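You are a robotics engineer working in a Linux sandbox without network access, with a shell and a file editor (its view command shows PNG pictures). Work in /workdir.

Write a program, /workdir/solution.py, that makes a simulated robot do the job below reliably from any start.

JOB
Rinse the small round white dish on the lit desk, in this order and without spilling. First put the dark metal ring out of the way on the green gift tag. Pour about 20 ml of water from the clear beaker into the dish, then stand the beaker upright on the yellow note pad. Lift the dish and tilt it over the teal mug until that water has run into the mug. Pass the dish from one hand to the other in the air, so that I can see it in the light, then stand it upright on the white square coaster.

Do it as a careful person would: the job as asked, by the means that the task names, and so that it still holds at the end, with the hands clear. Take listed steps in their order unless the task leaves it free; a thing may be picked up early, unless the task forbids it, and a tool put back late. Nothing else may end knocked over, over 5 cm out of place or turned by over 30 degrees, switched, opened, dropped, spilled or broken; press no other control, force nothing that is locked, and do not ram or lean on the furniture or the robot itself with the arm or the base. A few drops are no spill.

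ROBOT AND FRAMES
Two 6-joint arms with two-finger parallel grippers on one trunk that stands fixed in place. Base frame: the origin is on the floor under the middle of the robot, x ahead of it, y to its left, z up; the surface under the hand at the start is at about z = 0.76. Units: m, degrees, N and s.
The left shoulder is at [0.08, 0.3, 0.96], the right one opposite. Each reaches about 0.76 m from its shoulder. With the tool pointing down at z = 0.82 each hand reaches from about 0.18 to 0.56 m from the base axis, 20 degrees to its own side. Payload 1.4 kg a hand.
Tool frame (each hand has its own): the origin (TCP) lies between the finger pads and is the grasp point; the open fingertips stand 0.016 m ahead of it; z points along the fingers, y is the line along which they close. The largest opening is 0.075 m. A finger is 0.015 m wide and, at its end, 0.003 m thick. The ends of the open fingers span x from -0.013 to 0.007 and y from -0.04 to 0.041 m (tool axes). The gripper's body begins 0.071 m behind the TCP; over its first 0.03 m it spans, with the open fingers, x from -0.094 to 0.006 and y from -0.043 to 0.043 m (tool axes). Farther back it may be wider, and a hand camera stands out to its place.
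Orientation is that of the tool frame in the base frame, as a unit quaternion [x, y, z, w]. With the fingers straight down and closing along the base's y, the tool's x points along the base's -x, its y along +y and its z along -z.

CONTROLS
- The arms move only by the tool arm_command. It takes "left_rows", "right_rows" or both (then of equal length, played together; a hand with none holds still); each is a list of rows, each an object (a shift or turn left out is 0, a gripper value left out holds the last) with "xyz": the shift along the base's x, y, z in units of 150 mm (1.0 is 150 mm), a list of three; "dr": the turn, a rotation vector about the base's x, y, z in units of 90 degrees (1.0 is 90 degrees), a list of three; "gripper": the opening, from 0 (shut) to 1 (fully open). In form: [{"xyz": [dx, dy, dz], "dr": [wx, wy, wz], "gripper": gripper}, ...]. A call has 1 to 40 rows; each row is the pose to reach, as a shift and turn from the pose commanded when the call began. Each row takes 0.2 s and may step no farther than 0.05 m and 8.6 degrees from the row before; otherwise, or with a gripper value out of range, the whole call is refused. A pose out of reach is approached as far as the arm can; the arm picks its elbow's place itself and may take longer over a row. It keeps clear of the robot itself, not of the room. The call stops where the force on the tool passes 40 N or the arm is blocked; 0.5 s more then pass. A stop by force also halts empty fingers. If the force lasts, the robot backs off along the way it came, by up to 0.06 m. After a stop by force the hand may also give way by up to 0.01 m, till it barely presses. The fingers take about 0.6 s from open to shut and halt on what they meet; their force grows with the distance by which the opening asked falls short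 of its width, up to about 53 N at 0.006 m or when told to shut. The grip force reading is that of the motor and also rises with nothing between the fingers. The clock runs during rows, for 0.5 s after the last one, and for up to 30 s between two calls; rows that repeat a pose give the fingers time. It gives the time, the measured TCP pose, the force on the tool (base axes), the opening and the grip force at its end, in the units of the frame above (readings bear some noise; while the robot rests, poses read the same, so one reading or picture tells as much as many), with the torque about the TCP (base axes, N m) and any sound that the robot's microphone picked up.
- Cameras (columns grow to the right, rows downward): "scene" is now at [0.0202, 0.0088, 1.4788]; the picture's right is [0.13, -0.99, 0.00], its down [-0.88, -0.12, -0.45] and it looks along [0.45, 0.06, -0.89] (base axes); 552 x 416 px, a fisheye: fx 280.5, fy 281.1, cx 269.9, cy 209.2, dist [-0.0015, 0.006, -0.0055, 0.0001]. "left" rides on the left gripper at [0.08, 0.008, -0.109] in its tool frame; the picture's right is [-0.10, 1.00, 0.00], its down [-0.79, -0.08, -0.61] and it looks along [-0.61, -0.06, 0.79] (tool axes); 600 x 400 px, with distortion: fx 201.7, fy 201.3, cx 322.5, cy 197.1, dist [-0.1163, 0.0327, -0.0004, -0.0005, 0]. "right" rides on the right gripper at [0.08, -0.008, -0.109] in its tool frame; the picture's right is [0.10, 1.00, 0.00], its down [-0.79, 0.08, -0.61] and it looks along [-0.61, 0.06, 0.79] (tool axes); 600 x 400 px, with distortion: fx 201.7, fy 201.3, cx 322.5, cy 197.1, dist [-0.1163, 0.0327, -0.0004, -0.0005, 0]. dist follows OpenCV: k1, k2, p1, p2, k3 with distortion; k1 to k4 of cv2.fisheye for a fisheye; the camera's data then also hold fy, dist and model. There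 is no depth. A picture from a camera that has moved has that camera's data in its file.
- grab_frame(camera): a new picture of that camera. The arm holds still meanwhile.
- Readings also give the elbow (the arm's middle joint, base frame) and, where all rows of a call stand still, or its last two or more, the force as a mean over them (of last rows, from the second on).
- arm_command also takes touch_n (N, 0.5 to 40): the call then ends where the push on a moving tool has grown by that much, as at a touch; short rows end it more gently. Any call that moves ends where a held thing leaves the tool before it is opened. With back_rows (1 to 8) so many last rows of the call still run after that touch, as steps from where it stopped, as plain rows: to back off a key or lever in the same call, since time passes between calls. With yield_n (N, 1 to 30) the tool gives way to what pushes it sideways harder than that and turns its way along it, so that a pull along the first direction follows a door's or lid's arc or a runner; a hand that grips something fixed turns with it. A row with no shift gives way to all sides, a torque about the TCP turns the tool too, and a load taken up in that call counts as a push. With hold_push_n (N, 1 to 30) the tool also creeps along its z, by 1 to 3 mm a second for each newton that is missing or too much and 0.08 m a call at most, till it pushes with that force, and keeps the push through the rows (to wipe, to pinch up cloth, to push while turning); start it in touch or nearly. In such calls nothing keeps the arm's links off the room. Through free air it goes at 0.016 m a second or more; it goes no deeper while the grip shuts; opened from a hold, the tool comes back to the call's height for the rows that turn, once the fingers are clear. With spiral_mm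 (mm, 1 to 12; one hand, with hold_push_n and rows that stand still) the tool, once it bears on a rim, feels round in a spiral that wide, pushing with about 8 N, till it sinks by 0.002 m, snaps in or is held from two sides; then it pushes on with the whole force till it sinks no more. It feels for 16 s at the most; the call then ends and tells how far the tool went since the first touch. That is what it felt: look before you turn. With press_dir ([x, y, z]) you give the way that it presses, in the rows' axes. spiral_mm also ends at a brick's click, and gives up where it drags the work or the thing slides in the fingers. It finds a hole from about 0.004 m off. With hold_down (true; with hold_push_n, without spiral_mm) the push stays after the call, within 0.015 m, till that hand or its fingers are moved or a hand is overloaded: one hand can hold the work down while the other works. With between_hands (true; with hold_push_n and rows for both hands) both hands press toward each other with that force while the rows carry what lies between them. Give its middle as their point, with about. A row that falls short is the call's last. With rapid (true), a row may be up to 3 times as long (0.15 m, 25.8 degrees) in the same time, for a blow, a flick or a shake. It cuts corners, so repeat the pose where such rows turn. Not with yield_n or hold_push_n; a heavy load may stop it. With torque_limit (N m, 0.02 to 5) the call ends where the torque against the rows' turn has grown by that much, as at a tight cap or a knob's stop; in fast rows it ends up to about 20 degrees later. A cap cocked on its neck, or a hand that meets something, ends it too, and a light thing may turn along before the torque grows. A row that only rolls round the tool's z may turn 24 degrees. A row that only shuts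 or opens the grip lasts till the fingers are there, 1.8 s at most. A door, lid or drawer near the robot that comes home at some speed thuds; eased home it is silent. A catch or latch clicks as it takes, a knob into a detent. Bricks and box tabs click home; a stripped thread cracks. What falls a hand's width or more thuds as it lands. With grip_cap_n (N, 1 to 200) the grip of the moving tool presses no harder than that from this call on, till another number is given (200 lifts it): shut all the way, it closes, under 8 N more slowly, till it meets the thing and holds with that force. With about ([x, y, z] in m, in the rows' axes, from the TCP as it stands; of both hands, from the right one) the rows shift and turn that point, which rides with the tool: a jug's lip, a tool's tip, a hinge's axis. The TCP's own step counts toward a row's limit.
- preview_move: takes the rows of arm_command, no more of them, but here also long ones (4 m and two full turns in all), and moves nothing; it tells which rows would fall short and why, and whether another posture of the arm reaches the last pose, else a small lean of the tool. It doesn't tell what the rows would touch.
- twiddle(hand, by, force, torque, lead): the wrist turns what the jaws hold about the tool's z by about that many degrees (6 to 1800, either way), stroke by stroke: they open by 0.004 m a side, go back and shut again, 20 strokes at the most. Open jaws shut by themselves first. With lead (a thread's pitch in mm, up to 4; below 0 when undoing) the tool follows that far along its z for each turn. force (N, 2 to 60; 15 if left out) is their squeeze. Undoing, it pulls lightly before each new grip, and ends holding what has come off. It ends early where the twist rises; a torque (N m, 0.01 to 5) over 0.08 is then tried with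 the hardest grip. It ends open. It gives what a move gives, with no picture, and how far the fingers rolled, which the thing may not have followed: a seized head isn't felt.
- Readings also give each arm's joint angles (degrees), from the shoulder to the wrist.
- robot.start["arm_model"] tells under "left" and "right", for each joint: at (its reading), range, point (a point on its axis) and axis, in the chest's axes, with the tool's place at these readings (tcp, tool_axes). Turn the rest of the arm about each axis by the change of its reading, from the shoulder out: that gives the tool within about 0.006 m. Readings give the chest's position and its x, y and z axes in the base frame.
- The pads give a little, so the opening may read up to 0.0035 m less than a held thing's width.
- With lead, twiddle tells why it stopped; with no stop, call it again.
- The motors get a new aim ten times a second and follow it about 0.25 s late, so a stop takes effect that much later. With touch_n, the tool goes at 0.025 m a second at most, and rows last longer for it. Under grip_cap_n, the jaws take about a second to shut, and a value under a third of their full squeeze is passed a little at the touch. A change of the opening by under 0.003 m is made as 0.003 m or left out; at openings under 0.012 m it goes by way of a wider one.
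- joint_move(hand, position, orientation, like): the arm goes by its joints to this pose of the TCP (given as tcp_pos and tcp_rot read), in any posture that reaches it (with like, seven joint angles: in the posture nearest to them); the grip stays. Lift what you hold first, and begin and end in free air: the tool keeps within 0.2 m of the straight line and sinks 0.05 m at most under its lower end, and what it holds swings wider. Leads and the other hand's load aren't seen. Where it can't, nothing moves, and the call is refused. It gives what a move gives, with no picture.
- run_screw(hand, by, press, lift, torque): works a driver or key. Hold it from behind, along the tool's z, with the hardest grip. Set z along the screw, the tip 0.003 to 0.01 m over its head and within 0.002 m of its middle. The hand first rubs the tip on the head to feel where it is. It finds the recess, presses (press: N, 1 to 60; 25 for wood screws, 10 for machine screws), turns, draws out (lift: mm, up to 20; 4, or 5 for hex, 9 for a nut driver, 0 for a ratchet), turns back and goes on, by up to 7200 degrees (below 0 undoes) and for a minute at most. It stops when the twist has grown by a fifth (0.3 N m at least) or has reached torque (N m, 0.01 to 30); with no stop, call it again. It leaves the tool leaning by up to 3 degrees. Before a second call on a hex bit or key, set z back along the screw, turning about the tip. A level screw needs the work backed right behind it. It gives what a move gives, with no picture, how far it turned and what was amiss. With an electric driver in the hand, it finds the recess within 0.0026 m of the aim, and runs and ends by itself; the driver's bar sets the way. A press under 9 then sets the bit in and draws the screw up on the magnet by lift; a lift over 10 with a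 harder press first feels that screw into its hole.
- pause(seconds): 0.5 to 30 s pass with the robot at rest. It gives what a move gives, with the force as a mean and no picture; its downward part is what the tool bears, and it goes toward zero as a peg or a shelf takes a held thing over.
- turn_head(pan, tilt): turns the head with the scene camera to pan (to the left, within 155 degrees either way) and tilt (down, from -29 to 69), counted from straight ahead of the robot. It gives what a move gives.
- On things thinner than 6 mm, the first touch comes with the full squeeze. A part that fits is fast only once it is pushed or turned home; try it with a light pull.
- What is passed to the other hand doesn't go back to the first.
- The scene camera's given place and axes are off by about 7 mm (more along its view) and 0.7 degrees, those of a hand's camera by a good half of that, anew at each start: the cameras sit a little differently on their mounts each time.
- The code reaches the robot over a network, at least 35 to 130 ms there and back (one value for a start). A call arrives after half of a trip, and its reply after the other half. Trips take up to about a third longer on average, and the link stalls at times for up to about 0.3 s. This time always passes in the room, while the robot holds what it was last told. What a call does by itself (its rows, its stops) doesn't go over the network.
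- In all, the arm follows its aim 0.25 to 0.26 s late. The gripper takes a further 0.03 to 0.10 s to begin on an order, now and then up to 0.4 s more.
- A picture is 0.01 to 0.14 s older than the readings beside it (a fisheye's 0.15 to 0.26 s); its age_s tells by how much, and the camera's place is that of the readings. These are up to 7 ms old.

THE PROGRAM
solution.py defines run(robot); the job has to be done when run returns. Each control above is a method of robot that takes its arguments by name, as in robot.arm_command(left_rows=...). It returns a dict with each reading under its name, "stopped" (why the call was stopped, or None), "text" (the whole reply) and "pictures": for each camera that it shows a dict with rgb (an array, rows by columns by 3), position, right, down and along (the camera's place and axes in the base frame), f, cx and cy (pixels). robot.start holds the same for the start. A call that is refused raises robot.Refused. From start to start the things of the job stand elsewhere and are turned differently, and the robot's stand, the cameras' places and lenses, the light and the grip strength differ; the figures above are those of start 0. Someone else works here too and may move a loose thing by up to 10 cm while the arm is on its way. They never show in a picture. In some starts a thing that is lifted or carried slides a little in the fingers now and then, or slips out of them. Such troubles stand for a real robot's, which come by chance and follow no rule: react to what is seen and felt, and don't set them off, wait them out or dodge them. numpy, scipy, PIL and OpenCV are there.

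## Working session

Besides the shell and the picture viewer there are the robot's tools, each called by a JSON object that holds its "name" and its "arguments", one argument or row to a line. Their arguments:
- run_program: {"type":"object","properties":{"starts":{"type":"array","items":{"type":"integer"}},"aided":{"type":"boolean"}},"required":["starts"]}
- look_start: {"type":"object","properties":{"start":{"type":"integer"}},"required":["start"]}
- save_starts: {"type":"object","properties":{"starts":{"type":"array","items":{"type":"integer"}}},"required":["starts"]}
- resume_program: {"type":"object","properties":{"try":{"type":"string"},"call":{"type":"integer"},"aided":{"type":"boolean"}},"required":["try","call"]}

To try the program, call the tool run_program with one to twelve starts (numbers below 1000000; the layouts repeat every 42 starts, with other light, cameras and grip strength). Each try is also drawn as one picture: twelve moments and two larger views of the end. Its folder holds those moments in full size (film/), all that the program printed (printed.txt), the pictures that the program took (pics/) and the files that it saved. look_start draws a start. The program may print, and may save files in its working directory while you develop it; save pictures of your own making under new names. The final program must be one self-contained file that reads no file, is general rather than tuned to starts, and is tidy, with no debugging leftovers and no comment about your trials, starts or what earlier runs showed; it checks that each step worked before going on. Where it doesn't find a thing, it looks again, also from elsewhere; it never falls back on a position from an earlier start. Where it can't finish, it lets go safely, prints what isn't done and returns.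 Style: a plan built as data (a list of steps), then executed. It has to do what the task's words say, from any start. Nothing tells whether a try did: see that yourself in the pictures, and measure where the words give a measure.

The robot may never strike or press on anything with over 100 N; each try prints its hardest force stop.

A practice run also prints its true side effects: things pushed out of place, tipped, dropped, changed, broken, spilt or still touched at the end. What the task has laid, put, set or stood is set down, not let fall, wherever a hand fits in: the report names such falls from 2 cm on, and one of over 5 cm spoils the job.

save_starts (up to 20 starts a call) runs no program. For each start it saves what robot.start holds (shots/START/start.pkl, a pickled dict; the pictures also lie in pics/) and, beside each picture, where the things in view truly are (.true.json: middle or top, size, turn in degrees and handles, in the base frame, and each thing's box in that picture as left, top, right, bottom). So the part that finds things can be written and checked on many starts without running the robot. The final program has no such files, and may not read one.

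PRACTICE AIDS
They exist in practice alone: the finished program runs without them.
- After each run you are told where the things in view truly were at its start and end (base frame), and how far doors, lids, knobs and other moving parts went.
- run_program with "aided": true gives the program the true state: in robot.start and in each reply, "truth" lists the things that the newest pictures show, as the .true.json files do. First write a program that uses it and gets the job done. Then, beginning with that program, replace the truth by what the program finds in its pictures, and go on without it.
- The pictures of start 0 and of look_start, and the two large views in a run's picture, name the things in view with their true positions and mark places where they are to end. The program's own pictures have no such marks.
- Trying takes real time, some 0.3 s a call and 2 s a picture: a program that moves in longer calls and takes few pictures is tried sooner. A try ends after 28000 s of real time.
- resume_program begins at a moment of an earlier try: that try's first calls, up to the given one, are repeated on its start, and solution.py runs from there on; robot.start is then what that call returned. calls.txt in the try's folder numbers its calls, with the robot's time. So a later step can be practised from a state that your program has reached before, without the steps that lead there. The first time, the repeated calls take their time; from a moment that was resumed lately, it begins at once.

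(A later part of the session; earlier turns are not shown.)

```bash
cd /workdir && cat src/p1*.py src/p2*.py src/p3*.py
```

```text
import copy
import itertools

import cv2
import numpy as np
from scipy.ndimage import gaussian_filter1d
from scipy.spatial.transform import Rotation

# ----------------------------------------------------------------------------
# Geometry. Lengths are in m, angles in degrees, poses are 4 x 4 matrices.
# ----------------------------------------------------------------------------

EX, EY, UP = np.eye(3)


def vec(*values):
    return np.array(values, float)


def unit(v):
    return v / np.maximum(np.linalg.norm(v, axis=-1, keepdims=True), 1e-12)


def turn(rotvec):
    return Rotation.from_rotvec(rotvec, degrees=True).as_matrix()


def rotvec_of(R):
    return Rotation.from_matrix(R).as_rotvec(degrees=True)


def heading_vec(heading):
    return about(UP, heading) @ EX


def heading_of(v):
    return float(np.degrees(np.arctan2(v[1], v[0])))


def angle_between(a, b):
    return float(np.degrees(np.arccos(np.clip(unit(a) @ unit(b), -1, 1))))


def pose(p=(0, 0, 0), R=np.eye(3)):
    """A pose, or rows of poses from rows of places or axes."""
    T = np.zeros(np.broadcast_shapes(np.shape(p)[:-1], np.shape(R)[:-2]) + (4, 4))
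    T[..., :3, :3], T[..., :3, 3], T[..., 3, 3] = R, p, 1
    return T


def about(axis, angle):
    return turn(np.multiply.outer(angle, axis))


def inverse(T):
    return np.linalg.inv(T)


def carry(T, points):
    return np.asarray(points, float) @ T[:3, :3].T + T[:3, 3]


def shifted(T, shift):
    return pose(T[..., :3, 3] + shift, T[..., :3, :3])


def turned_about(T, point, rotvec):
    R = turn(rotvec)
    return pose(point + R @ (T[:3, 3] - point), R @ T[:3, :3])


def tool_axes(heading, pitch, roll=0.0):
    """Fingers along `heading`, `pitch` below level; at roll 0 the camera hangs underneath."""
    return about(UP, heading) @ about(EY, 90 + pitch) @ about(UP, roll)


def between(A, B, share):
    R = turn(share * rotvec_of(B[:3, :3] @ A[:3, :3].T)) @ A[:3, :3]
    return pose(A[:3, 3] + share * (B[:3, 3] - A[:3, 3]), R)


def difference(A, B):
    """Shift and turn that lead from pose A to pose B."""
    return B[:3, 3] - A[:3, 3], rotvec_of(B[:3, :3] @ A[:3, :3].T)


def circle(radius, z, angles):
    angles = np.asarray(angles, float)
    return np.stack([radius * np.cos(angles), radius * np.sin(angles), np.full(angles.shape, z)], -1)


def grid(*axes):
    return np.stack(np.meshgrid(*axes, indexing="ij"), -1).reshape(-1, len(axes))


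def span(half, step):
    n = int(round(half / step))
    return np.arange(-n, n + 1) * step


# ----------------------------------------------------------------------------
# Pictures and the fitting of outlines
# ----------------------------------------------------------------------------

SHADES = {  # weights of log red, green and blue that make a thing stand out against wood
    "white": (0.0, 0.0, 1.0),
    "pale": (-1.0, 0.0, 1.0),
    "yellow": (0.0, 1.2, -0.2),
    "green": (-1.0, 1.0, 0.0),
    "dark": (-1.0, 0.0, 0.0),
}


class View:
    """A picture with its lens and the best known pose of its camera."""

    def __init__(self, picture):
        self.rgb = np.ascontiguousarray(picture["rgb"][:, :, :3])
        self.focal = vec(picture["f"], picture.get("fy", picture["f"]))
        self.middle = vec(picture["cx"], picture["cy"])
        self.dist = np.asarray(picture["dist"], float)
        self.fisheye = picture["model"] == "fisheye"
        axes = np.array([picture["right"], picture["down"], picture["along"]], float).T
        self.pose = pose(picture["position"], Rotation.from_matrix(axes).as_matrix())
        self.log = np.log(self.rgb.astype(np.float32) + 12)
        self.clear = np.zeros(self.rgb.shape[:2], np.uint8)
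        self.clear[3:-3, 3:-3] = 1
        self._shades = {}

    @property
    def eye(self):
        return self.pose[:3, 3]

    def lens(self, q):
        """Pixels of points that are given in the camera's axes."""
        d = self.dist
        if self.fisheye:
            r = np.hypot(q[..., 0], q[..., 1]) + 1e-12
            theta = np.arctan2(r, q[..., 2])
            t = theta ** 2
            xy = q[..., :2] * (theta * (1 + t * (d[0] + t * (d[1] + t * (d[2] + t * d[3])))) / r)[..., None]
        else:
            depth = np.maximum(q[..., 2], 0.25 * np.linalg.norm(q, axis=-1) + 1e-9)
            a, b = q[..., 0] / depth, q[..., 1] / depth
            t = a * a + b * b
            k = 1 + t * (d[0] + t * (d[1] + t * d[4]))
            xy = np.stack([a * k + 2 * d[2] * a * b + d[3] * (t + 2 * a * a),
                           b * k + 2 * d[3] * a * b + d[2] * (t + 2 * b * b)], -1)
        return self.middle + self.focal * xy

    def pixels(self, points):
        return self.lens((np.asarray(points, float) - self.eye) @ self.pose[:3, :3])

    def shade(self, name):
        if name not in self._shades:
            self._shades[name] = cv2.GaussianBlur(self.log @ np.float32(SHADES[name]), (0, 0), 0.6)
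        return self._shades[name]

    @staticmethod
    def sample(image, uv):
        flat = np.float32(np.clip(uv, -1e4, 1e4)).reshape(-1, 2)
        padded = np.resize(flat, (-(-len(flat) // 1024), 1024, 2))
        values = cv2.remap(image, padded, None, cv2.INTER_LINEAR, borderMode=cv2.BORDER_REPLICATE)
        return values.reshape((-1,) + image.shape[2:])[:len(flat)].reshape(uv.shape[:-1] + image.shape[2:])

    def visible(self, uv):
        return self.sample(self.clear, uv) > 0

    def hide(self, points, margin=3):
        """Marks the hull of these points as covered."""
        hull = cv2.convexHull(np.int32(np.clip(self.pixels(points), -2000, 2000)))
        cv2.fillConvexPoly(self.clear, hull, 0)
        cv2.polylines(self.clear, [hull], True, 0, 2 * margin + 1)

    def hide_balls(self, middles, radii):
        for middle, radius in zip(middles, radii):
            if (middle - self.eye) @ self.pose[:3, 2] > radius:
                self.hide(middle + circle(radius, 0, np.arange(8) * np.pi / 4) @ self.pose[:3, :3].T, 1)

    def copy(self):
        other = copy.copy(self)
        other.clear = self.clear.copy()
        return other

    def straight_edges(self):
        """For each straight edge: the normal of its plane of sight (camera axes) and its length."""
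        size, f = vec(860, 580), self.focal[0]
        rays = np.c_[(grid(np.arange(size[1]), np.arange(size[0]))[:, ::-1] - size / 2) / f, np.ones(int(size.prod()))]
        uv = self.lens(rays).reshape(int(size[1]), int(size[0]), 2).astype(np.float32)
        grey = np.uint8(255 * np.sqrt(cv2.cvtColor(self.rgb, cv2.COLOR_RGB2GRAY) / 255.0))
        flat = cv2.remap(grey, uv, None, cv2.INTER_CUBIC, borderMode=cv2.BORDER_REPLICATE)
        found = cv2.createLineSegmentDetector().detect(flat)[0]
        ends = np.zeros((0, 2, 2)) if found is None else found.reshape(-1, 2, 2).astype(float)
        rays = np.concatenate([(ends - size / 2) / f, np.ones((len(ends), 2, 1))], -1)
        normals = np.cross(unit(rays[:, 0]), unit(rays[:, 1]))
        lengths = np.linalg.norm(normals, axis=1) * f
        keep = lengths > 12
        if keep.any():
            keep &= self.visible(self.lens(rays.mean(1)))
        return unit(normals[keep]), lengths[keep]

    def room_turn(self, doubt):
        """The turn that makes the furniture's edges run along the base's axes, and how sure it is."""
        normals, lengths = self.straight_edges()
        if len(lengths) < 8:
            return np.eye(3), np.eye(3) * doubt ** 2
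        normals = normals @ self.pose[:3, :3].T
        noise = np.hypot(np.radians(0.25), 0.25 / lengths)
        tries = grid(*[span(min(2.5 * doubt, 10), 2.0)] * 3)
        misses = np.abs(np.einsum("kij,nj->kni", turn(tries), normals)).min(2)
        votes = np.exp(-0.5 * (misses / np.radians(1.2)) ** 2) @ lengths
        best = None
        for start in tries[np.argsort(-votes)[:8]]:
            R = turn(start)
            for width in (3, 2, 1.5, 1, 1, 1, 1):
                n = normals @ R.T
                axis = np.abs(n).argmin(1)
                miss = n[np.arange(len(n)), axis]
                J = np.radians(np.cross(n, np.eye(3)[axis]))
                weight = 1 / (noise * (1 + (miss / (width * noise)) ** 2)) ** 2
                H = (J.T * weight) @ J + np.eye(3) / doubt ** 2
                R = turn(-np.linalg.solve(H, (J.T * weight) @ miss + rotvec_of(R) / doubt ** 2)) @ R
            support = (lengths / (1 + (miss / noise) ** 2)).sum() - 10 * np.sum((rotvec_of(R) / doubt) ** 2)
            if best is None or support > best[0]:
                best = support, R, np.linalg.inv(H)
        return best[1:]


class Outline:
    """Points on the edges of a thing, with the edges' direction and a point on their inner side."""

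    def __init__(self, points, tangents, inner, shade, contrast):
        self.points, self.tangents = np.asarray(points, float), unit(np.asarray(tangents, float))
        self.inner = np.broadcast_to(inner, self.points.shape)
        self.shade, self.contrast = shade, contrast

    @classmethod
    def polyline(cls, corners, inner, shade, contrast, step=0.004):
        points, tangents = [], []
        for a, b in zip(corners[:-1], corners[1:]):
            n = max(int(round(np.linalg.norm(b - a) / step)), 1)
            points += [a + (b - a) * (i + 0.5) / n for i in range(n)]
            tangents += [b - a] * n
        return cls(points, tangents, inner, shade, contrast)

    @classmethod
    def arc(cls, radius, z, angles, inner, shade, contrast):
        return cls(circle(radius, z, angles), circle(1, 0, np.asarray(angles) + np.pi / 2), inner, shade, contrast)

    def carried(self, T):
        return Outline(carry(T, self.points), self.tangents @ T[:3, :3].T, carry(T, self.inner), self.shade, self.contrast)

    def drawn(self, view, T):
        """Pixels and outward normals with the thing at pose T."""
        uv = view.pixels(carry(T, self.points))
        along = unit(view.pixels(carry(T, self.points + 5e-4 * self.tangents)) - uv)
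        normals = np.stack([along[:, 1], -along[:, 0]], -1)
        outward = ((uv - view.pixels(carry(T, self.inner))) * normals).sum(1)
        return uv, normals * np.where(outward < 0, -1, 1)[:, None]


def edge_support(view, outline, uv, normals, width):
    """From 0 to 1: how clearly the shade falls off outward at these pixels."""
    image = view.shade(outline.shade)
    fall = view.sample(image, uv - width * normals) - view.sample(image, uv + width * normals)
    return np.clip(fall / outline.contrast, -0.3, 1.0), view.visible(uv)


def search_outline(view, outlines, T, shifts, width=2.0):
    """Scores each of the shifts (base axes) of a thing that is near pose T."""
    total, count, whole = 0.0, 0.0, 0
    for outline in outlines:
        normals = outline.drawn(view, T)[1]
        uv = view.pixels(carry(T, outline.points) + shifts[:, None])
        support, seen = edge_support(view, outline, uv, normals, width)
        total, count, whole = total + (support * seen).sum(1), count + seen.sum(1), whole + len(normals)
    return total / (count + 0.2 * (whole - count) + 1)


def edge_offsets(view, outline, uv, normals, reach):
    """How far along each normal the nearest fitting edge lies, and a weight for each."""
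    steps = span(reach + 1.5, 0.5)
    along = normals[:, ::-1] * vec(1, -1)
    places = uv[:, None] + steps[None, :, None] * normals[:, None]
    image = view.shade(outline.shade)
    profile = sum(view.sample(image, places + s * along[:, None]) for s in (-1, 0, 1)) / 3
    fall = profile[:, :-4] - profile[:, 4:]
    steps = steps[2:-2]
    peak = (fall[:, 1:-1] >= fall[:, :-2]) & (fall[:, 1:-1] > fall[:, 2:])
    merit = np.where(peak, np.minimum(fall[:, 1:-1], 2 * outline.contrast), 0) * np.exp(-0.5 * (steps[1:-1] / reach) ** 2)
    k, rows = merit.argmax(1) + 1, np.arange(len(uv))
    before, top, after = fall[rows, k - 1], fall[rows, k], fall[rows, k + 1]
    offset = steps[k] + np.clip(0.25 * (after - before) / np.maximum(2 * top - before - after, 1e-6), -0.5, 0.5)
    weight = np.clip(top / (0.6 * outline.contrast), 0, 1) ** 2 * (merit.max(1) > 0)
    return offset, weight * view.visible(uv + offset[:, None] * normals)


def fit_outline(views, outlines_for, T, doubt, reaches=(4, 3, 2, 1.5, 1.5)):
    """Refines a thing's pose. `doubt` holds the prior's spread in shift and turn (base axes).

    Gives the pose, the share of the visible outline that lies on a fitting edge, and the covariance.
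    """
    doubt = np.maximum(np.asarray(doubt, float), 1e-7)
    nudges = np.diag([2e-4] * 3 + [0.2] * 3)
    prior = T

    def moved(by):
        return pose(T[:3, 3] + by[:3], turn(by[3:]) @ T[:3, :3])

    for reach in reaches:
        rows, offsets, weights, seen = [], [], [], 0
        for view in views:
            for outline in outlines_for(carry(inverse(T), view.eye)):
                uv, normals = outline.drawn(view, T)
                offset, weight = edge_offsets(view, outline, uv, normals, reach)
                rows.append(np.stack([((view.pixels(carry(moved(n), outline.points)) - uv) * normals).sum(1) / n.sum()
                                      for n in nudges], 1))
                offsets.append(offset)
                weights.append(weight)
                seen += view.visible(uv).sum()
        J, offset, weight = np.vstack(rows), np.concatenate(offsets), np.concatenate(weights)
        away, step = np.concatenate(difference(prior, T)), np.zeros(6)
        for _ in range(4):
            w = weight / (1 + ((offset - J @ step) / (0.4 * reach)) ** 2) / 0.8 ** 2
            H = (J.T * w) @ J + np.diag(doubt ** -2)
            step = np.linalg.solve(H, (J.T * w) @ offset - away / doubt ** 2)
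        T = moved(step)
    fitting = (weight * (np.abs(offset - J @ step) < 1.0)).sum()
    return T, float(fitting / max(seen, 0.3 * len(offset))), np.linalg.inv(H)


# ----------------------------------------------------------------------------
# The things of the job. A thing's frame lies in the middle of its foot, z up.
# ----------------------------------------------------------------------------

DESK_Z = 0.76
ROUND = {  # foot radius, top radius, height
    "dish": (0.0175, 0.0415, 0.027),
    "ring": (0.0172, 0.0172, 0.018),
    "beaker": (0.0332, 0.0361, 0.110),
    "mug": (0.0385, 0.0392, 0.095),
}
FLAT = {  # width, length, thickness
    "tag": (0.055, 0.100, 0.001),
    "pad": (0.076, 0.076, 0.012),
    "coaster": (0.095, 0.095, 0.004),
}
LOOKS = {  # the shade that shows the thing, and its usual step at the thing's edge
    "dish": ("white", 0.45), "ring": ("dark", 0.5), "beaker": ("pale", 0.15), "mug": ("green", 0.35),
    "tag": ("green", 0.4), "pad": ("yellow", 0.3), "coaster": ("white", 0.45),
}
RING_SEAT = 0.004
GLASS, GLASS_FLOOR = 0.003, 0.0035  # thickness of the beaker's wall and floor
FULL_TURN = np.linspace(0, 2 * np.pi, 48, endpoint=False)


def flat_corners(name):
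    width, length, thickness = FLAT[name]
    return np.array([[x * width / 2, y * length / 2, thickness] for x, y in ((1, 1), (-1, 1), (-1, -1), (1, -1))])


def spare_room(name, support):
    """How far a thing may stand from the middle of a flat support, across it and along it."""
    return vec(*FLAT[support][:2]) / 2 - np.mean(ROUND[name][:2])


def solid_points(name):
    """Points whose hull is the thing."""
    if name in FLAT:
        return np.vstack([flat_corners(name), flat_corners(name) * vec(1, 1, 0)])
    foot, top, height = ROUND[name]
    return np.vstack([circle(foot, 0, FULL_TURN[::3]), circle(top, height, FULL_TURN[::3])])


def outlines_of(name, eye):
    """The edges of a thing that show from `eye` (in the thing's frame)."""
    look = LOOKS[name]
    if name in FLAT:
        corners = flat_corners(name)
        return [Outline.polyline(corners[[0, 1, 2, 3, 0]], corners.mean(0), *look, step=0.006)]
    foot, top, height = ROUND[name]
    if name == "dish":
        return [Outline.arc(top, height, FULL_TURN, UP * height, *look)]
    facing = np.arctan2(eye[1], eye[0])
    radius_at_eye = foot + (top - foot) * eye[2] / height
    half = np.arccos(np.clip(radius_at_eye / np.hypot(eye[0], eye[1]), -0.98, 0.98))
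    sweep = np.linspace(-0.9, 0.9, 15)
    near, far = facing + half * sweep, facing + np.pi + (np.pi - half) * sweep
    middle = UP * height / 2
    edges = [Outline.polyline(np.array([circle(foot, 0, a), circle(top, height, a)]), middle, *look, step=height / 14 if height > 0.05 else 0.005)
             for a in (facing - half, facing + half)]
    edges.append(Outline.arc(foot, 0.004 * (name == "mug"), near if eye[2] > 0 else far, middle, *look))
    if name == "beaker" and np.linalg.norm(eye) < 0.35:
        edges.append(Outline.arc(foot - GLASS, GLASS_FLOOR, near if eye[2] > 0 else far, middle, "pale", 0.1))
        if eye[2] < 0.8 * height:
            edges.append(Outline.arc(top - GLASS, height, far[2:-2], 0.02 * UP, "white", 0.12))
    if name == "mug":
        edges.append(Outline.arc(top, height, far if eye[2] > height else near, middle, "pale", 0.4))
    else:
        edges.append(Outline.arc(top, height, far if eye[2] > height else near, middle, *look))
    return edges


# ----------------------------------------------------------------------------
# The hands as their own cameras see them (tool axes; the right hand mirrors the left)
# ----------------------------------------------------------------------------

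HANDS = ("left", "right")
MIRROR = {"left": 1, "right": -1}
WIDEST = 0.075
FINGER_Z = vec(0.014, 0.003, -0.009, -0.022, -0.037, -0.050, -0.058)
FINGERS = {  # side: thickness at FINGER_Z, x of the back at the root, set-off of the inner edge at both ends
    1: (vec(0.0025, 0.0044, 0.0060, 0.0106, 0.0166, 0.0212, 0.0212), 0.0072, vec(0.0001, 0.0018)),
    -1: (vec(0.0032, 0.0056, 0.0082, 0.0144, 0.0215, 0.0278, 0.0282), 0.0020, vec(0.0007, 0.0023)),
}


def finger_edges(hand, gap):
    """For each finger its side, its outer edge and its inner edge."""
    for side, (thickness, root_x, set_off) in FINGERS.items():
        side *= MIRROR[hand]
        outer = np.c_[np.interp(FINGER_Z, (-0.058, 0.016), (root_x, 0.0052)), side * (gap / 2 + thickness), FINGER_Z]
        inner = np.c_[(-0.011, -0.048), side * (gap / 2 + set_off), (0.014, -0.03)]
        yield side, outer, inner


def finger_outlines(hand, gap):
    outlines = []
    for side, outer, inner in finger_edges(hand, gap):
        face = side * gap / 2
        outlines += [Outline.polyline(outer, vec(-0.01, face, -0.04), "dark", 0.3, step=0.003),
                     Outline.polyline(inner, vec(0, face + side * 0.01, -0.03), "dark", 0.3, step=0.003),
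                     Outline([[0.0052, face + side * 0.0012, 0.016]] * 4, [EY] * 4, EY * face, "dark", 0.3)]
    return outlines


def hide_hand(view, T, hand, gap, fingers=True, margin=3):
    """Covers the gripper, whose tool frame is at T, in a view."""
    for side, outer, inner in finger_edges(hand, gap) if fingers else ():
        root = [[x, side * (gap / 2 + t), -0.066] for x in (0.004, -0.085) for t in (0, 0.027)]
        view.hide(carry(T, np.vstack([outer[:3], inner, [[0.005, side * gap / 2, 0.016]]])), margin)
        view.hide(carry(T, np.vstack([outer[2:], inner[1:], root])), margin)
    view.hide(carry(T, grid((0.003, -0.09), (-0.048, 0.048), (-0.066, -0.095))), margin)
    view.hide(carry(T, grid((0.007, -0.01), MIRROR[hand] * (gap / 2 + vec(-0.039, 0.02)), (-0.063, -0.07))), margin)
    view.hide(carry(T, grid((-0.015, -0.07), (-0.03, 0.03), (-0.095, -0.15))), margin)
```

```bash
cd /workdir && cat src/p4*.py src/p5*.py
```

```text
# ----------------------------------------------------------------------------
# The arms and what they must keep clear of
# ----------------------------------------------------------------------------

UPPER_ARM, FOREARM, WRIST_LINK, FOREARM_BEND, STRETCHED = 0.264, 0.2522, 0.074, 13.76, 0.514
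WRIST_IN_TOOL = vec(-0.044, 0, -0.1663)
JOINT_LOW, JOINT_HIGH = vec(-80, -60, 22, -88, 2, -118), vec(100, 118, 175, 88, 178, 118)

PLATE = (vec(-0.15, -0.43, 0.85), vec(0.137, 0.43, 0.895))
FURNITURE = {  # boxes, from the front right corner of the desk
    "desk": ((-0.008, 0.0, 0.0), (0.55, 1.7, DESK_Z)),
    "knobs": ((-0.04, 0.0, 0.0), (0.0, 1.7, 0.70)),
    "side wall": ((0.195, 0.003, DESK_Z), (0.55, 0.035, 1.3)),
    "switch": ((0.225, 0.03, 0.85), (0.26, 0.05, 0.885)),
    "back wall": ((0.51, -1.0, 0.0), (0.7, 1.7, 2.0)),
    "hutch": ((0.195, 0.0, 1.22), (0.55, 1.7, 2.0)),
    "printer": ((0.255, 0.392, DESK_Z), (0.49, 0.725, 0.912)),
    "tray": ((0.047, 0.445, DESK_Z), (0.26, 0.678, 0.787)),
    "sheet": ((0.16, 0.49, 0.8), (0.26, 0.625, 0.87)),
    "screen": ((0.1, 0.85, DESK_Z), (0.55, 1.7, 1.21)),
    "side table": ((-0.3, -1.2, 0.0), (0.55, -0.1, 0.765)),
    "office things": ((0.0, -1.2, DESK_Z), (0.55, -0.28, 0.86)),
    "files": ((-0.3, -1.2, DESK_Z), (0.55, -0.55, 1.05)),
}


def shoulder(hand):
    return vec(0.06, 0.3 * MIRROR[hand], 0.96)


def arm_frames(hand, q):
    """Tool poses, and points and axes of the six joints, for rows of joint angles."""
    q, side = np.atleast_2d(q), -MIRROR[hand]
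    yaw = about(UP, side * q[:, 0])

    def pitched(angle):
        return yaw @ about(EY, angle)

    link = pitched(q[:, 1] + q[:, 2] + q[:, 3])
    R = link @ about(EX, side * (q[:, 4] - 90)) @ about(UP, side * q[:, 5])
    upper = shoulder(hand) + 0.02 * yaw[:, :, 0]
    elbow = upper + UPPER_ARM * pitched(q[:, 1])[:, :, 2]
    lower = elbow + FOREARM * pitched(q[:, 1] + q[:, 2] - FOREARM_BEND)[:, :, 2]
    wrist = lower + WRIST_LINK * link[:, :, 2]
    points = np.stack([upper - 0.02 * yaw[:, :, 0], upper, elbow, lower, wrist, wrist], 1)
    axes = np.stack([side * yaw[:, :, 2]] + [yaw[:, :, 1]] * 3 + [side * link[:, :, 0], side * R[:, :, 2]], 1)
    return pose(wrist - R @ WRIST_IN_TOOL, R), points, axes


def joints_for(hand, poses):
    """Joint angles for tool poses, and the degrees or mm left to the nearest limit (below 0: out of reach)."""
    poses, side = np.asarray(poses).reshape(-1, 4, 4), -MIRROR[hand]
    R = poses[:, :3, :3]
    wrist = poses[:, :3, 3] + R @ WRIST_IN_TOOL - shoulder(hand)
    yaw = np.degrees(np.arctan2(wrist[:, 1], wrist[:, 0]))
    M = about(UP, -yaw) @ R
    swing = -np.degrees(np.arcsin(np.clip(M[:, 1, 2], -1, 1)))
    pitch = np.arctan2(M[:, 0, 2], M[:, 2, 2]) % (2 * np.pi)
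    roll = np.degrees(np.arctan2(M[:, 1, 0], M[:, 1, 1]))
    out = np.hypot(wrist[:, 0], wrist[:, 1]) - 0.02 - WRIST_LINK * np.sin(pitch)
    high = wrist[:, 2] - WRIST_LINK * np.cos(pitch)
    cosine = (out ** 2 + high ** 2 - UPPER_ARM ** 2 - FOREARM ** 2) / (2 * UPPER_ARM * FOREARM)
    bend = np.arccos(np.clip(cosine, -1, 1))
    lift = np.degrees(np.arctan2(out, high) - np.arctan2(FOREARM * np.sin(bend), UPPER_ARM + FOREARM * np.cos(bend)))
    elbow = np.degrees(bend) + FOREARM_BEND
    q = np.c_[side * yaw, lift, elbow, np.degrees(pitch) - lift - elbow, 90 + side * swing, side * roll]
    slack = np.minimum(q - JOINT_LOW, JOINT_HIGH - q).min(1)
    return q, np.minimum(slack, 1000 * (STRETCHED - np.hypot(out, high)))


def hand_balls(hand, gap):
    """Balls (x, y, z, radius; tool axes) that fill the hand. The fingers' come first."""
    finger = [(0.001, 0.002, 0.012, 0.005), (-0.009, 0.002, 0.011, 0.005), (0.0, 0.004, -0.008, 0.006),
              (-0.024, 0.004, -0.007, 0.006), (-0.004, 0.009, -0.033, 0.011), (-0.024, 0.009, -0.033, 0.011),
              (-0.044, 0.008, -0.033, 0.009), (-0.008, 0.014, -0.056, 0.015), (-0.04, 0.014, -0.056, 0.015),
              (-0.072, 0.012, -0.056, 0.013)]
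    balls = [(x, side * (gap / 2 + y), z, r) for x, y, z, r in finger for side in (1, -1)]
    balls += [(x, y, -0.086, 0.018) for x in (-0.01, -0.044, -0.078) for y in (-0.031, 0, 0.031)]
    balls += [(-0.044, 0, -0.115, 0.035), (-0.044, 0, -0.145, 0.035)]
    balls += [(x, 0, -0.133, 0.013) for x in (0.005, 0.035, 0.06)] + [(0.087, 0.008 * MIRROR[hand], -0.118, 0.021)]
    return np.array(balls)


FINGER_BALLS, TIP_BALLS = 20, 8


def load_balls(name, in_tool):
    foot, top, height = ROUND[name]
    rings = [circle(foot + (top - foot) * s - 0.002, 0.002 + s * (height - 0.004), FULL_TURN[::4])
             for s in np.linspace(0, 1, 2 + int(height / 0.035))]
    points = carry(in_tool, np.vstack(rings))
    return np.c_[points, np.full(len(points), 0.003)]


def arm_balls(hand, q, in_tool):
    """Middles (rows, balls, 3) and radii of the balls that fill an arm, starting with `in_tool`."""
    T, points, axes = arm_frames(hand, q)
    upper, elbow, lower, wrist = (points[:, i] for i in (1, 2, 3, 4))
    knee = elbow + 0.06 * unit(np.cross(lower - elbow, axes[:, 2])) + 0.06 * (lower - elbow)
    links = [(wrist + MIRROR[hand] * out * axes[:, 4], 0.039) for out in (0, 0.04, 0.072)] + [(lower, 0.045), (elbow, 0.055)]
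    links += [(knee + (lower - knee) * s, 0.042) for s in (0, 0.2, 0.4, 0.6, 0.8)]
    links += [(upper + (elbow - upper) * s, 0.042) for s in (0.5, 0.75)]
    middles = np.einsum("kij,nj->kni", T[:, :3, :3], in_tool[:, :3]) + T[:, None, :3, 3]
    return (np.concatenate([middles, np.stack([m for m, _ in links], 1)], 1),
            np.r_[in_tool[:, 3], [r for _, r in links]])


def box_distance(points, low, high):
    beyond = np.maximum(low - points, points - high)
    return np.linalg.norm(np.maximum(beyond, 0), axis=-1) + np.minimum(beyond.max(-1), 0)


def can_distance(points, foot, radius, height):
    local = points - foot
    beyond = np.stack([np.hypot(local[..., 0], local[..., 1]) - radius, np.abs(local[..., 2] - height / 2) - height / 2], -1)
    return np.linalg.norm(np.maximum(beyond, 0), axis=-1) + np.minimum(beyond.max(-1), 0)


class Room:
    """Where the furniture and the things stand, and where each arm is."""

    def __init__(self):
        self.corner = None
        self.things = {}
        self.handle = None
        self.arms = {}
        self.whim = np.zeros(12)  # shifts the liking for poses, so that a new attempt goes another way

    def place(self, name):
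        return self.things[name][:3, 3].copy()

    def stands_on(self, name, support):
        if name not in self.things or support not in self.things:
            return False
        off_middle = carry(inverse(self.things[support]), self.place(name))[:2]
        return bool((np.abs(off_middle) < spare_room(name, support) + 0.009).all())

    def supposing(self, **changes):
        """A copy without the arms and with some things elsewhere (None: lifted off the desk)."""
        other = Room()
        other.corner, other.handle, other.whim = self.corner, self.handle, self.whim
        other.things = {name: T for name, T in {**self.things, **changes}.items() if T is not None}
        return other

    def clearance(self, hand, q, gap, load=None, target=(), low=False, partner=False):
        """Least distance from the arm and its load to anything else, for rows of joint angles.

        Fingers and load may touch the `target` things; with `low`, fingertips and load may come
        near the desk top; with `partner`, near the other hand.
        """
        balls = hand_balls(hand, gap)
        index = np.arange(len(balls))
        working, lowest = index < FINGER_BALLS, index < TIP_BALLS
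        if load is not None:
            carried = load_balls(*load)
            balls = np.vstack([balls, carried])
            working, lowest = (np.r_[flags, np.ones(len(carried), bool)] for flags in (working, lowest))
        middles, radii = arm_balls(hand, q, balls)
        working, lowest = (np.r_[flags, np.zeros(len(radii) - len(flags), bool)] for flags in (working, lowest))
        distance = box_distance(middles, *PLATE)
        for name, (near, far) in FURNITURE.items():
            d = box_distance(middles, self.corner + near, self.corner + far)
            distance = np.minimum(distance, d + (lowest * 0.03 if low and name == "desk" else 0))
        for name, T in self.things.items():
            if name in ROUND:
                d = can_distance(middles, T[:3, 3], *ROUND[name][1:])
            elif name == "pad":
                d = box_distance(carry(inverse(T), middles), flat_corners(name)[2] * vec(1, 1, 0), flat_corners(name)[0])
            else:
                continue
            if name == "mug":
                d = np.minimum(d, self.handle_distance(middles))
            distance = np.minimum(distance, np.where(working & (name in target), 1.0, d))
        for other, (other_middles, other_radii) in self.arms.items():
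            if other != hand:
                squares = (middles ** 2).sum(-1)[..., None] + (other_middles ** 2).sum(-1) - 2 * middles @ other_middles.T
                d = (np.sqrt(np.maximum(squares, 0)) - other_radii).min(-1)
                distance = np.minimum(distance, d + (0.005 if partner else -0.01))
        return (distance - radii).min(1)

    def handle_distance(self, points):
        foot = self.place("mug") + 0.02 * UP
        if self.handle is None:
            return can_distance(points, foot, 0.078, 0.068)
        return np.minimum(*[can_distance(points, foot + r * heading_vec(self.handle), 0.014, 0.068) for r in (0.048, 0.066)])


def leg_poses(hand, A, B, level):
    """Poses from A to B: on a straight line if `level`, else as the joints turn evenly."""
    shift, rotation = difference(A, B)
    if level:
        n = int(max(np.linalg.norm(shift) / 0.012, np.linalg.norm(rotation) / 4)) + 1
        shares = np.arange(1, n + 1) / n
        return pose(A[:3, 3] + np.outer(shares, shift), about(rotation, shares) @ A[:3, :3])
    qa, qb = joints_for(hand, [A, B])[0]
    n = int(max(np.linalg.norm(shift) / 0.012, np.abs(qb - qa).max() / 3)) + 1
    return arm_frames(hand, qa + np.outer(np.arange(1, n + 1) / n, qb - qa))[0]


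def find_path(room, hand, start, goal, gap, load=None, level=False, wanted=0.03, **near):
    """The best of several ways from start to goal, and the least room that it leaves."""
    rng = np.random.default_rng(0)
    at_ends = room.clearance(hand, joints_for(hand, [start, goal])[0], gap, load, **near)

    def judged(stops):
        stops = [start] + stops + [goal]
        if len(stops) > 2 and joints_for(hand, stops[1:-1])[1].min() < 3:
            return None
        path = np.concatenate([leg_poses(hand, a, b, level) for a, b in zip(stops, stops[1:])])
        q, slack = joints_for(hand, path)
        if slack.min() < min(0.0, joints_for(hand, [start, goal])[1].min()) - 1 or np.abs(np.diff(q, axis=0)).max(initial=0) > 25:
            return None
        steps = np.linalg.norm(np.diff(np.vstack([start[None, :3, 3], path[:, :3, 3]]), axis=0), axis=1)
        gone = np.cumsum(steps)
        needed = np.minimum(wanted, np.minimum(at_ends[0] + 0.25 * gone, at_ends[1] + 0.25 * (gone[-1] - gone)))
        free = room.clearance(hand, q, gap, load, **near)
        lack = max((needed - free).max() - 0.002, 0)
        return 40 * lack + gone[-1] + 0.002 * len(path), lack, path, free.min()

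    def drawn_in(T, back, rise):
        inward = unit((shoulder(hand) - T[:3, 3]) * vec(1, 1, 0))
        return shifted(T, back * inward + rise * UP)

    ways = [[]]
    for back, rise in itertools.product((0.0, 0.05, 0.11), (0.04, 0.08, 0.13)):
        a, b = drawn_in(start, back, rise), drawn_in(goal, back, rise)
        ways += [[a], [b], [a, b], [drawn_in(between(start, goal, 0.5), back, rise)]]
    best = judged([])
    for attempt in range(5):
        if best is not None and best[1] == 0:
            break
        found = [f for f in map(judged, ways) if f is not None] + ([best] if best else [])
        best = min(found, key=lambda f: f[0], default=None)
        ways = [[shifted(drawn_in(T, rng.uniform(0, 0.2), rng.uniform(0, 0.2)), rng.normal(0, 0.03, 3))
                 for T in ([start, goal] if i % 3 else [start, between(start, goal, 0.5), goal])] for i in range(40)]
    return (None, -1.0) if best is None else best[2:]


# ----------------------------------------------------------------------------
# Finding things in pictures
# ----------------------------------------------------------------------------

TINTS = {  # ranges of log(green / red) and log(blue / green)
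    "tag": ((0.2, 1.2), (-1.2, -0.33)), "mug": ((0.15, 1.5), (-0.3, 0.3)), "pad": ((-0.24, 0.1), (-2.0, -0.36)),
    "coaster": ((-0.24, 0.1), (-0.38, 0.1)), "dish": ((-0.26, 0.1), (-0.36, 0.1)), "beaker": ((-0.3, 0.1), (-0.3, 0.15)),
}
WORK_AREA = (vec(0.0, 0.0), vec(0.45, 0.44))  # on the desk, from its front right corner
DESK_EDGES = (  # corners, a point on the brighter side and the step in shade, from the same corner
    (((-0.0075, 0.6), (-0.0075, -0.001)), (0.2, 0.3), 0.2),
    (((-0.0075, -0.001), (0.19, -0.001)), (0.2, 0.3), 0.4),
    (((0.0485, 0.67), (0.0485, 0.4465), (0.2565, 0.4465)), (0.15, 0.55), 0.45),
    (((0.2565, 0.44), (0.2565, 0.394), (0.48, 0.394)), (0.35, 0.5), 0.5),
)
SEEN_WELL, SEEN_SURELY = 0.42, 0.7


def face_points(name, eye):
    """Points of a thing that show its colour from `eye` (in the thing's frame), however it is turned."""
    if name in FLAT:
        width, _, thickness = FLAT[name]
        return np.vstack([circle(r * width, thickness, FULL_TURN[::4]) for r in (0.25, 0.42)])
    if name == "dish":
        return circle(0.033, 0.021, FULL_TURN[::2])
    foot, _, height = ROUND[name]
    facing = np.arctan2(eye[1], eye[0]) + np.linspace(-0.9, 0.9, 6)
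    return np.vstack([circle(foot, s * height, facing) for s in (0.15, 0.35, 0.55, 0.75)])


def tint_share(view, name, points):
    """For rows of points, the share of the visible ones that has the thing's colour."""
    uv = view.pixels(points)
    seen = view.visible(uv)
    ratios = np.diff(view.sample(view.log, uv), axis=-1)
    low, high = np.array(TINTS[name]).T
    fits = ((ratios > low) & (ratios < high)).all(-1)
    return (fits * seen).sum(-1) / np.maximum(seen.sum(-1), 0.3 * seen.shape[-1])


def find_thing(view, name, T, shifts, turns=(0,), doubt=(0.01, 0.01, 0, 0, 0, 0)):
    """Looks for a thing at these shifts and turns from pose T. Gives its pose, a score and the covariance."""
    tint = np.ones(len(shifts))
    if name in TINTS:
        faces = carry(T, face_points(name, carry(inverse(T), view.eye)))
        tint = np.minimum(tint_share(view, name, faces + shifts[:, None]) / 0.8, 1)
    likely = np.argsort(-tint)[:1500] if name in TINTS else np.arange(len(shifts))
    likely = likely[tint[likely] > 0.3]
    if not len(likely):
        return T, 0.0, None
    tries = []
    for angle in turns:
        turned = turned_about(T, T[:3, 3], angle * UP)
        scores = search_outline(view, outlines_of(name, carry(inverse(turned), view.eye)), turned, shifts[likely]) * tint[likely]
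        tries.append((scores.max(), shifted(turned, shifts[likely[scores.argmax()]]), tint[likely[scores.argmax()]]))
    _, best, best_tint = max(tries, key=lambda t: t[0])
    found, fit, covariance = fit_outline([view], lambda eye: outlines_of(name, eye), best, doubt, (3, 2, 1.5, 1.5))
    return found, fit * best_tint, covariance


def find_on_desk(view, name, corner, z=DESK_Z):
    """Searches the whole work area."""
    near, far = WORK_AREA
    shifts = grid(*[span(half, 0.004) for half in (far - near) / 2], [0])
    T = pose([*(corner[:2] + (near + far) / 2), z])
    if name not in FLAT:
        return find_thing(view, name, T, shifts)
    turns = np.arange(0, 180 if name == "tag" else 90, 7.5)
    return find_thing(view, name, T, shifts, turns, (0.01, 0.01, 0, 0, 0, 8))


def find_handle(view, mug):
    """The heading of the mug's handle; where none shows, it is behind the mug."""
    view = view.copy()
    view.hide(carry(mug, solid_points("mug")), 1)
    bow = np.array([(0.056, 0, 0.082), (0.066, 0, 0.076), (0.071, 0, 0.066), (0.072, 0, 0.055), (0.069, 0, 0.044), (0.06, 0, 0.033)])
    headings = np.arange(0, 360, 4)
    uv = view.pixels(mug[:3, 3] + np.einsum("kij,nj->kni", about(UP, headings), bow))
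    teal, seen = view.sample(view.shade("green"), uv), view.visible(uv)
    scores = (np.clip((teal + 0.05) / 0.2, -1, 1) * seen).sum(1)
    scores = sum(np.roll(scores, k) for k in (-1, 0, 1)) / 3
    return float(headings[scores.argmax()]) if scores.max() > 0.5 else heading_of(mug[:3, 3] - view.eye)


def find_desk(view):
    """The shift of the furniture (to the desk's front right corner, on the floor), and a score."""
    outlines = [Outline.polyline(np.c_[corners, np.full(len(corners), DESK_Z)], vec(*inner, DESK_Z), "white", contrast, 0.01)
                for corners, inner, contrast in DESK_EDGES]
    guess = pose(vec(0.4, -0.25, 0))
    shifts = grid(span(0.2, 0.006), span(0.25, 0.006), [0])
    guess = shifted(guess, shifts[search_outline(view, outlines, guess, shifts, 2.5).argmax()])
    shifts = grid(span(0.024, 0.003), span(0.018, 0.003), span(0.03, 0.006))
    guess = shifted(guess, shifts[search_outline(view, outlines, guess, shifts, 1.5).argmax()])
    found, fit, _ = fit_outline([view], lambda eye: outlines, guess, (0.01, 0.01, 0.01, 0, 0, 0), (3, 2, 1.5))
    return found[:3, 3], fit


def unhidden(view, room, name, place=None):
    """The view with all that is covered which may stand between the camera and this thing."""
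    view = view.copy()
    for other, T in room.things.items():
        away = T[:3, 3] - view.eye
        if other == name or other not in ROUND or away @ view.pose[:3, 2] < 0.03 or (name, other) == ("dish", "ring"):
            continue
        if (name, other) == ("ring", "dish"):
            foot, top, height = ROUND["dish"]
            near = np.arctan2(-away[1], -away[0]) + np.linspace(-0.55, 0.55, 5)
            if -away[2] < 1.2 * np.hypot(*away[:2]):
                view.hide(carry(pose(T[:3, 3]), np.vstack([circle(top, height, near), circle(top, 0, near)])), 1)
        elif place is None or name in FLAT or np.hypot(*away[:2]) < np.hypot(*(place - view.eye)[:2]):
            view.hide(carry(T, solid_points(other)), 1)
    return view


def find_in_hand(view, name, in_tool):
    """Finds a held thing, which may have slid or swung between the pads. The view is posed in tool axes.

    Gives its pose in the tool and a score. The known pose stays unless another fits clearly better.
    """
    def outlines(eye):
        return [o.carried(in_tool) for o in outlines_of(name, carry(inverse(in_tool), eye))]

    shifts, swings = grid(span(0.014, 0.002), [0], span(0.014, 0.002)), span(24, 3)
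    scores = np.array([search_outline(view, outlines(view.eye), pose(R=about(EY, s)), shifts, 1.5) for s in swings])
    scores -= 0.004 * np.abs(swings)[:, None] + 6 * np.linalg.norm(shifts, axis=1)
    i, k = np.unravel_index(scores.argmax(), scores.shape)
    best = in_tool, fit_outline([view], outlines, pose(), np.zeros(6), (2,))[1]
    for start in (pose(), pose(shifts[k], about(EY, swings[i]))):
        moved, score, _ = fit_outline([view], outlines, start, (0.003, 0.001, 0.003, 1, 3, 1), (4, 3, 2, 1.5, 1.5))
        if score > max(best[1] + 0.08, 0.55):
            best = moved @ in_tool, score
    return best


# ----------------------------------------------------------------------------
# Water
# ----------------------------------------------------------------------------

LEVELS = np.arange(0.02, 0.095, 0.00025)
POOL_LEVELS = np.arange(0.009, 0.0245, 0.0002)
DISH_FLOOR = 0.006
ROW_TIME = 0.2
STEADY_FLOW = 18.0  # ml a second: a weaker stream clings to the beaker's wall, a stronger one splashes
LIP_FLOW = 0.75  # ml a second for each squared degree of tilt past the brim


def bore(z):
    """The beaker's inner radius at height z."""
    foot, top, height = ROUND["beaker"]
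    return foot - GLASS + (top - foot) * z / height


def waterline(view, beaker):
    """For each of LEVELS: how clearly a level line shows there on the near wall of the beaker."""
    eye, up = carry(inverse(beaker), view.eye), beaker[2, :3]
    line = circle(1, 0, np.arctan2(eye[1], eye[0]) + np.linspace(-0.9, 0.9, 48))
    line[:, 2] = -(line @ up) / up[2]
    levels = LEVELS[:, None, None]
    wall = view.sample(view.log, view.pixels(carry(beaker, bore(levels) * line + levels * UP)))
    steps = np.gradient(wall.reshape(len(LEVELS), 8, 6, 3).mean(2), axis=0)
    strength = gaussian_filter1d(np.linalg.norm(steps, axis=-1), 2.5, axis=0)
    return np.log(1 + strength / 0.008).mean(1)


def level_of(waterlines):
    """The level that the pictures agree on, and how far it stands out from any other."""
    score = np.mean(waterlines, 0)
    away = np.abs(LEVELS - LEVELS[score.argmax()])
    weights = np.maximum(score - 0.5 * (score.max() + np.median(score)), 0) * (away < 0.002)
    return float(weights @ LEVELS / weights.sum()), float(score.max() - score[away > 0.003].max())


def millilitres(level):
    return 1e6 * np.pi * bore((level + GLASS_FLOOR) / 2) ** 2 * (level - GLASS_FLOOR)


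def pool_radius(z):
    return 0.029 + (z - 0.017) / 1.08


def pool(view, dish):
    """The ml in the level dish, from the line where the darker water meets its wall; 0 where none shows."""
    height = ROUND["dish"][2]
    eye = carry(inverse(dish), view.eye)
    shores, rises = circle(1, 0, FULL_TURN) * pool_radius(POOL_LEVELS)[:, None, None], POOL_LEVELS[:, None, None]
    shores += rises * UP
    sights = shores + (eye - shores) * (height - rises) / (eye[2] - rises)
    uv = view.pixels(carry(dish, shores))
    seen = (np.linalg.norm(sights[..., :2], axis=-1) < pool_radius(height) - 0.002) & view.visible(uv)
    bright = view.sample(view.log, uv).mean(-1)
    steps, seen = np.clip(bright[6:] - bright[:-6], -0.12, 0.12), seen[6:] & seen[:-6]
    clarity = gaussian_filter1d((steps * seen).sum(1) / np.maximum(seen.sum(1), 14), 1)
    z = np.linspace(DISH_FLOOR, POOL_LEVELS[3 + clarity.argmax()], 50)
    note("pool z %.1f clarity %.3f" % (z[-1] * 1000, clarity.max()))  # DEV
    return float(1e6 * np.pi * np.mean(pool_radius(z) ** 2) * (z[-1] - z[0])) if clarity.max() > 0.07 else 0.0


def dip_tilts(water, portion):
    """Tilts, one a row, that pour a portion from the beaker at an even flow."""
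    rows = max(round(portion / (ROW_TIME * STEADY_FLOW)), 2)
    head = np.sqrt(portion / (rows * ROW_TIME * LIP_FLOW))
    return vec(*[brim_tilt(water - portion * (row + 0.5) / rows) + head for row in range(rows)])


def brim_tilt(water):
    """The tilt at which so many ml reach the beaker's lip."""
    height = ROUND["beaker"][2]
    z, dz = np.linspace(GLASS_FLOOR, height, 400, retstep=True)
    tilts = np.arange(85, 10, -0.5)
    shore = np.clip((bore(height) - np.outer(1 / np.tan(np.radians(tilts)), height - z)) / bore(z), -1, 1)
    wet = bore(z) ** 2 * (np.arccos(shore) - shore * np.sqrt(1 - shore ** 2))
    return float(np.interp(water, 1e6 * dz * wet.sum(1), tilts))
```

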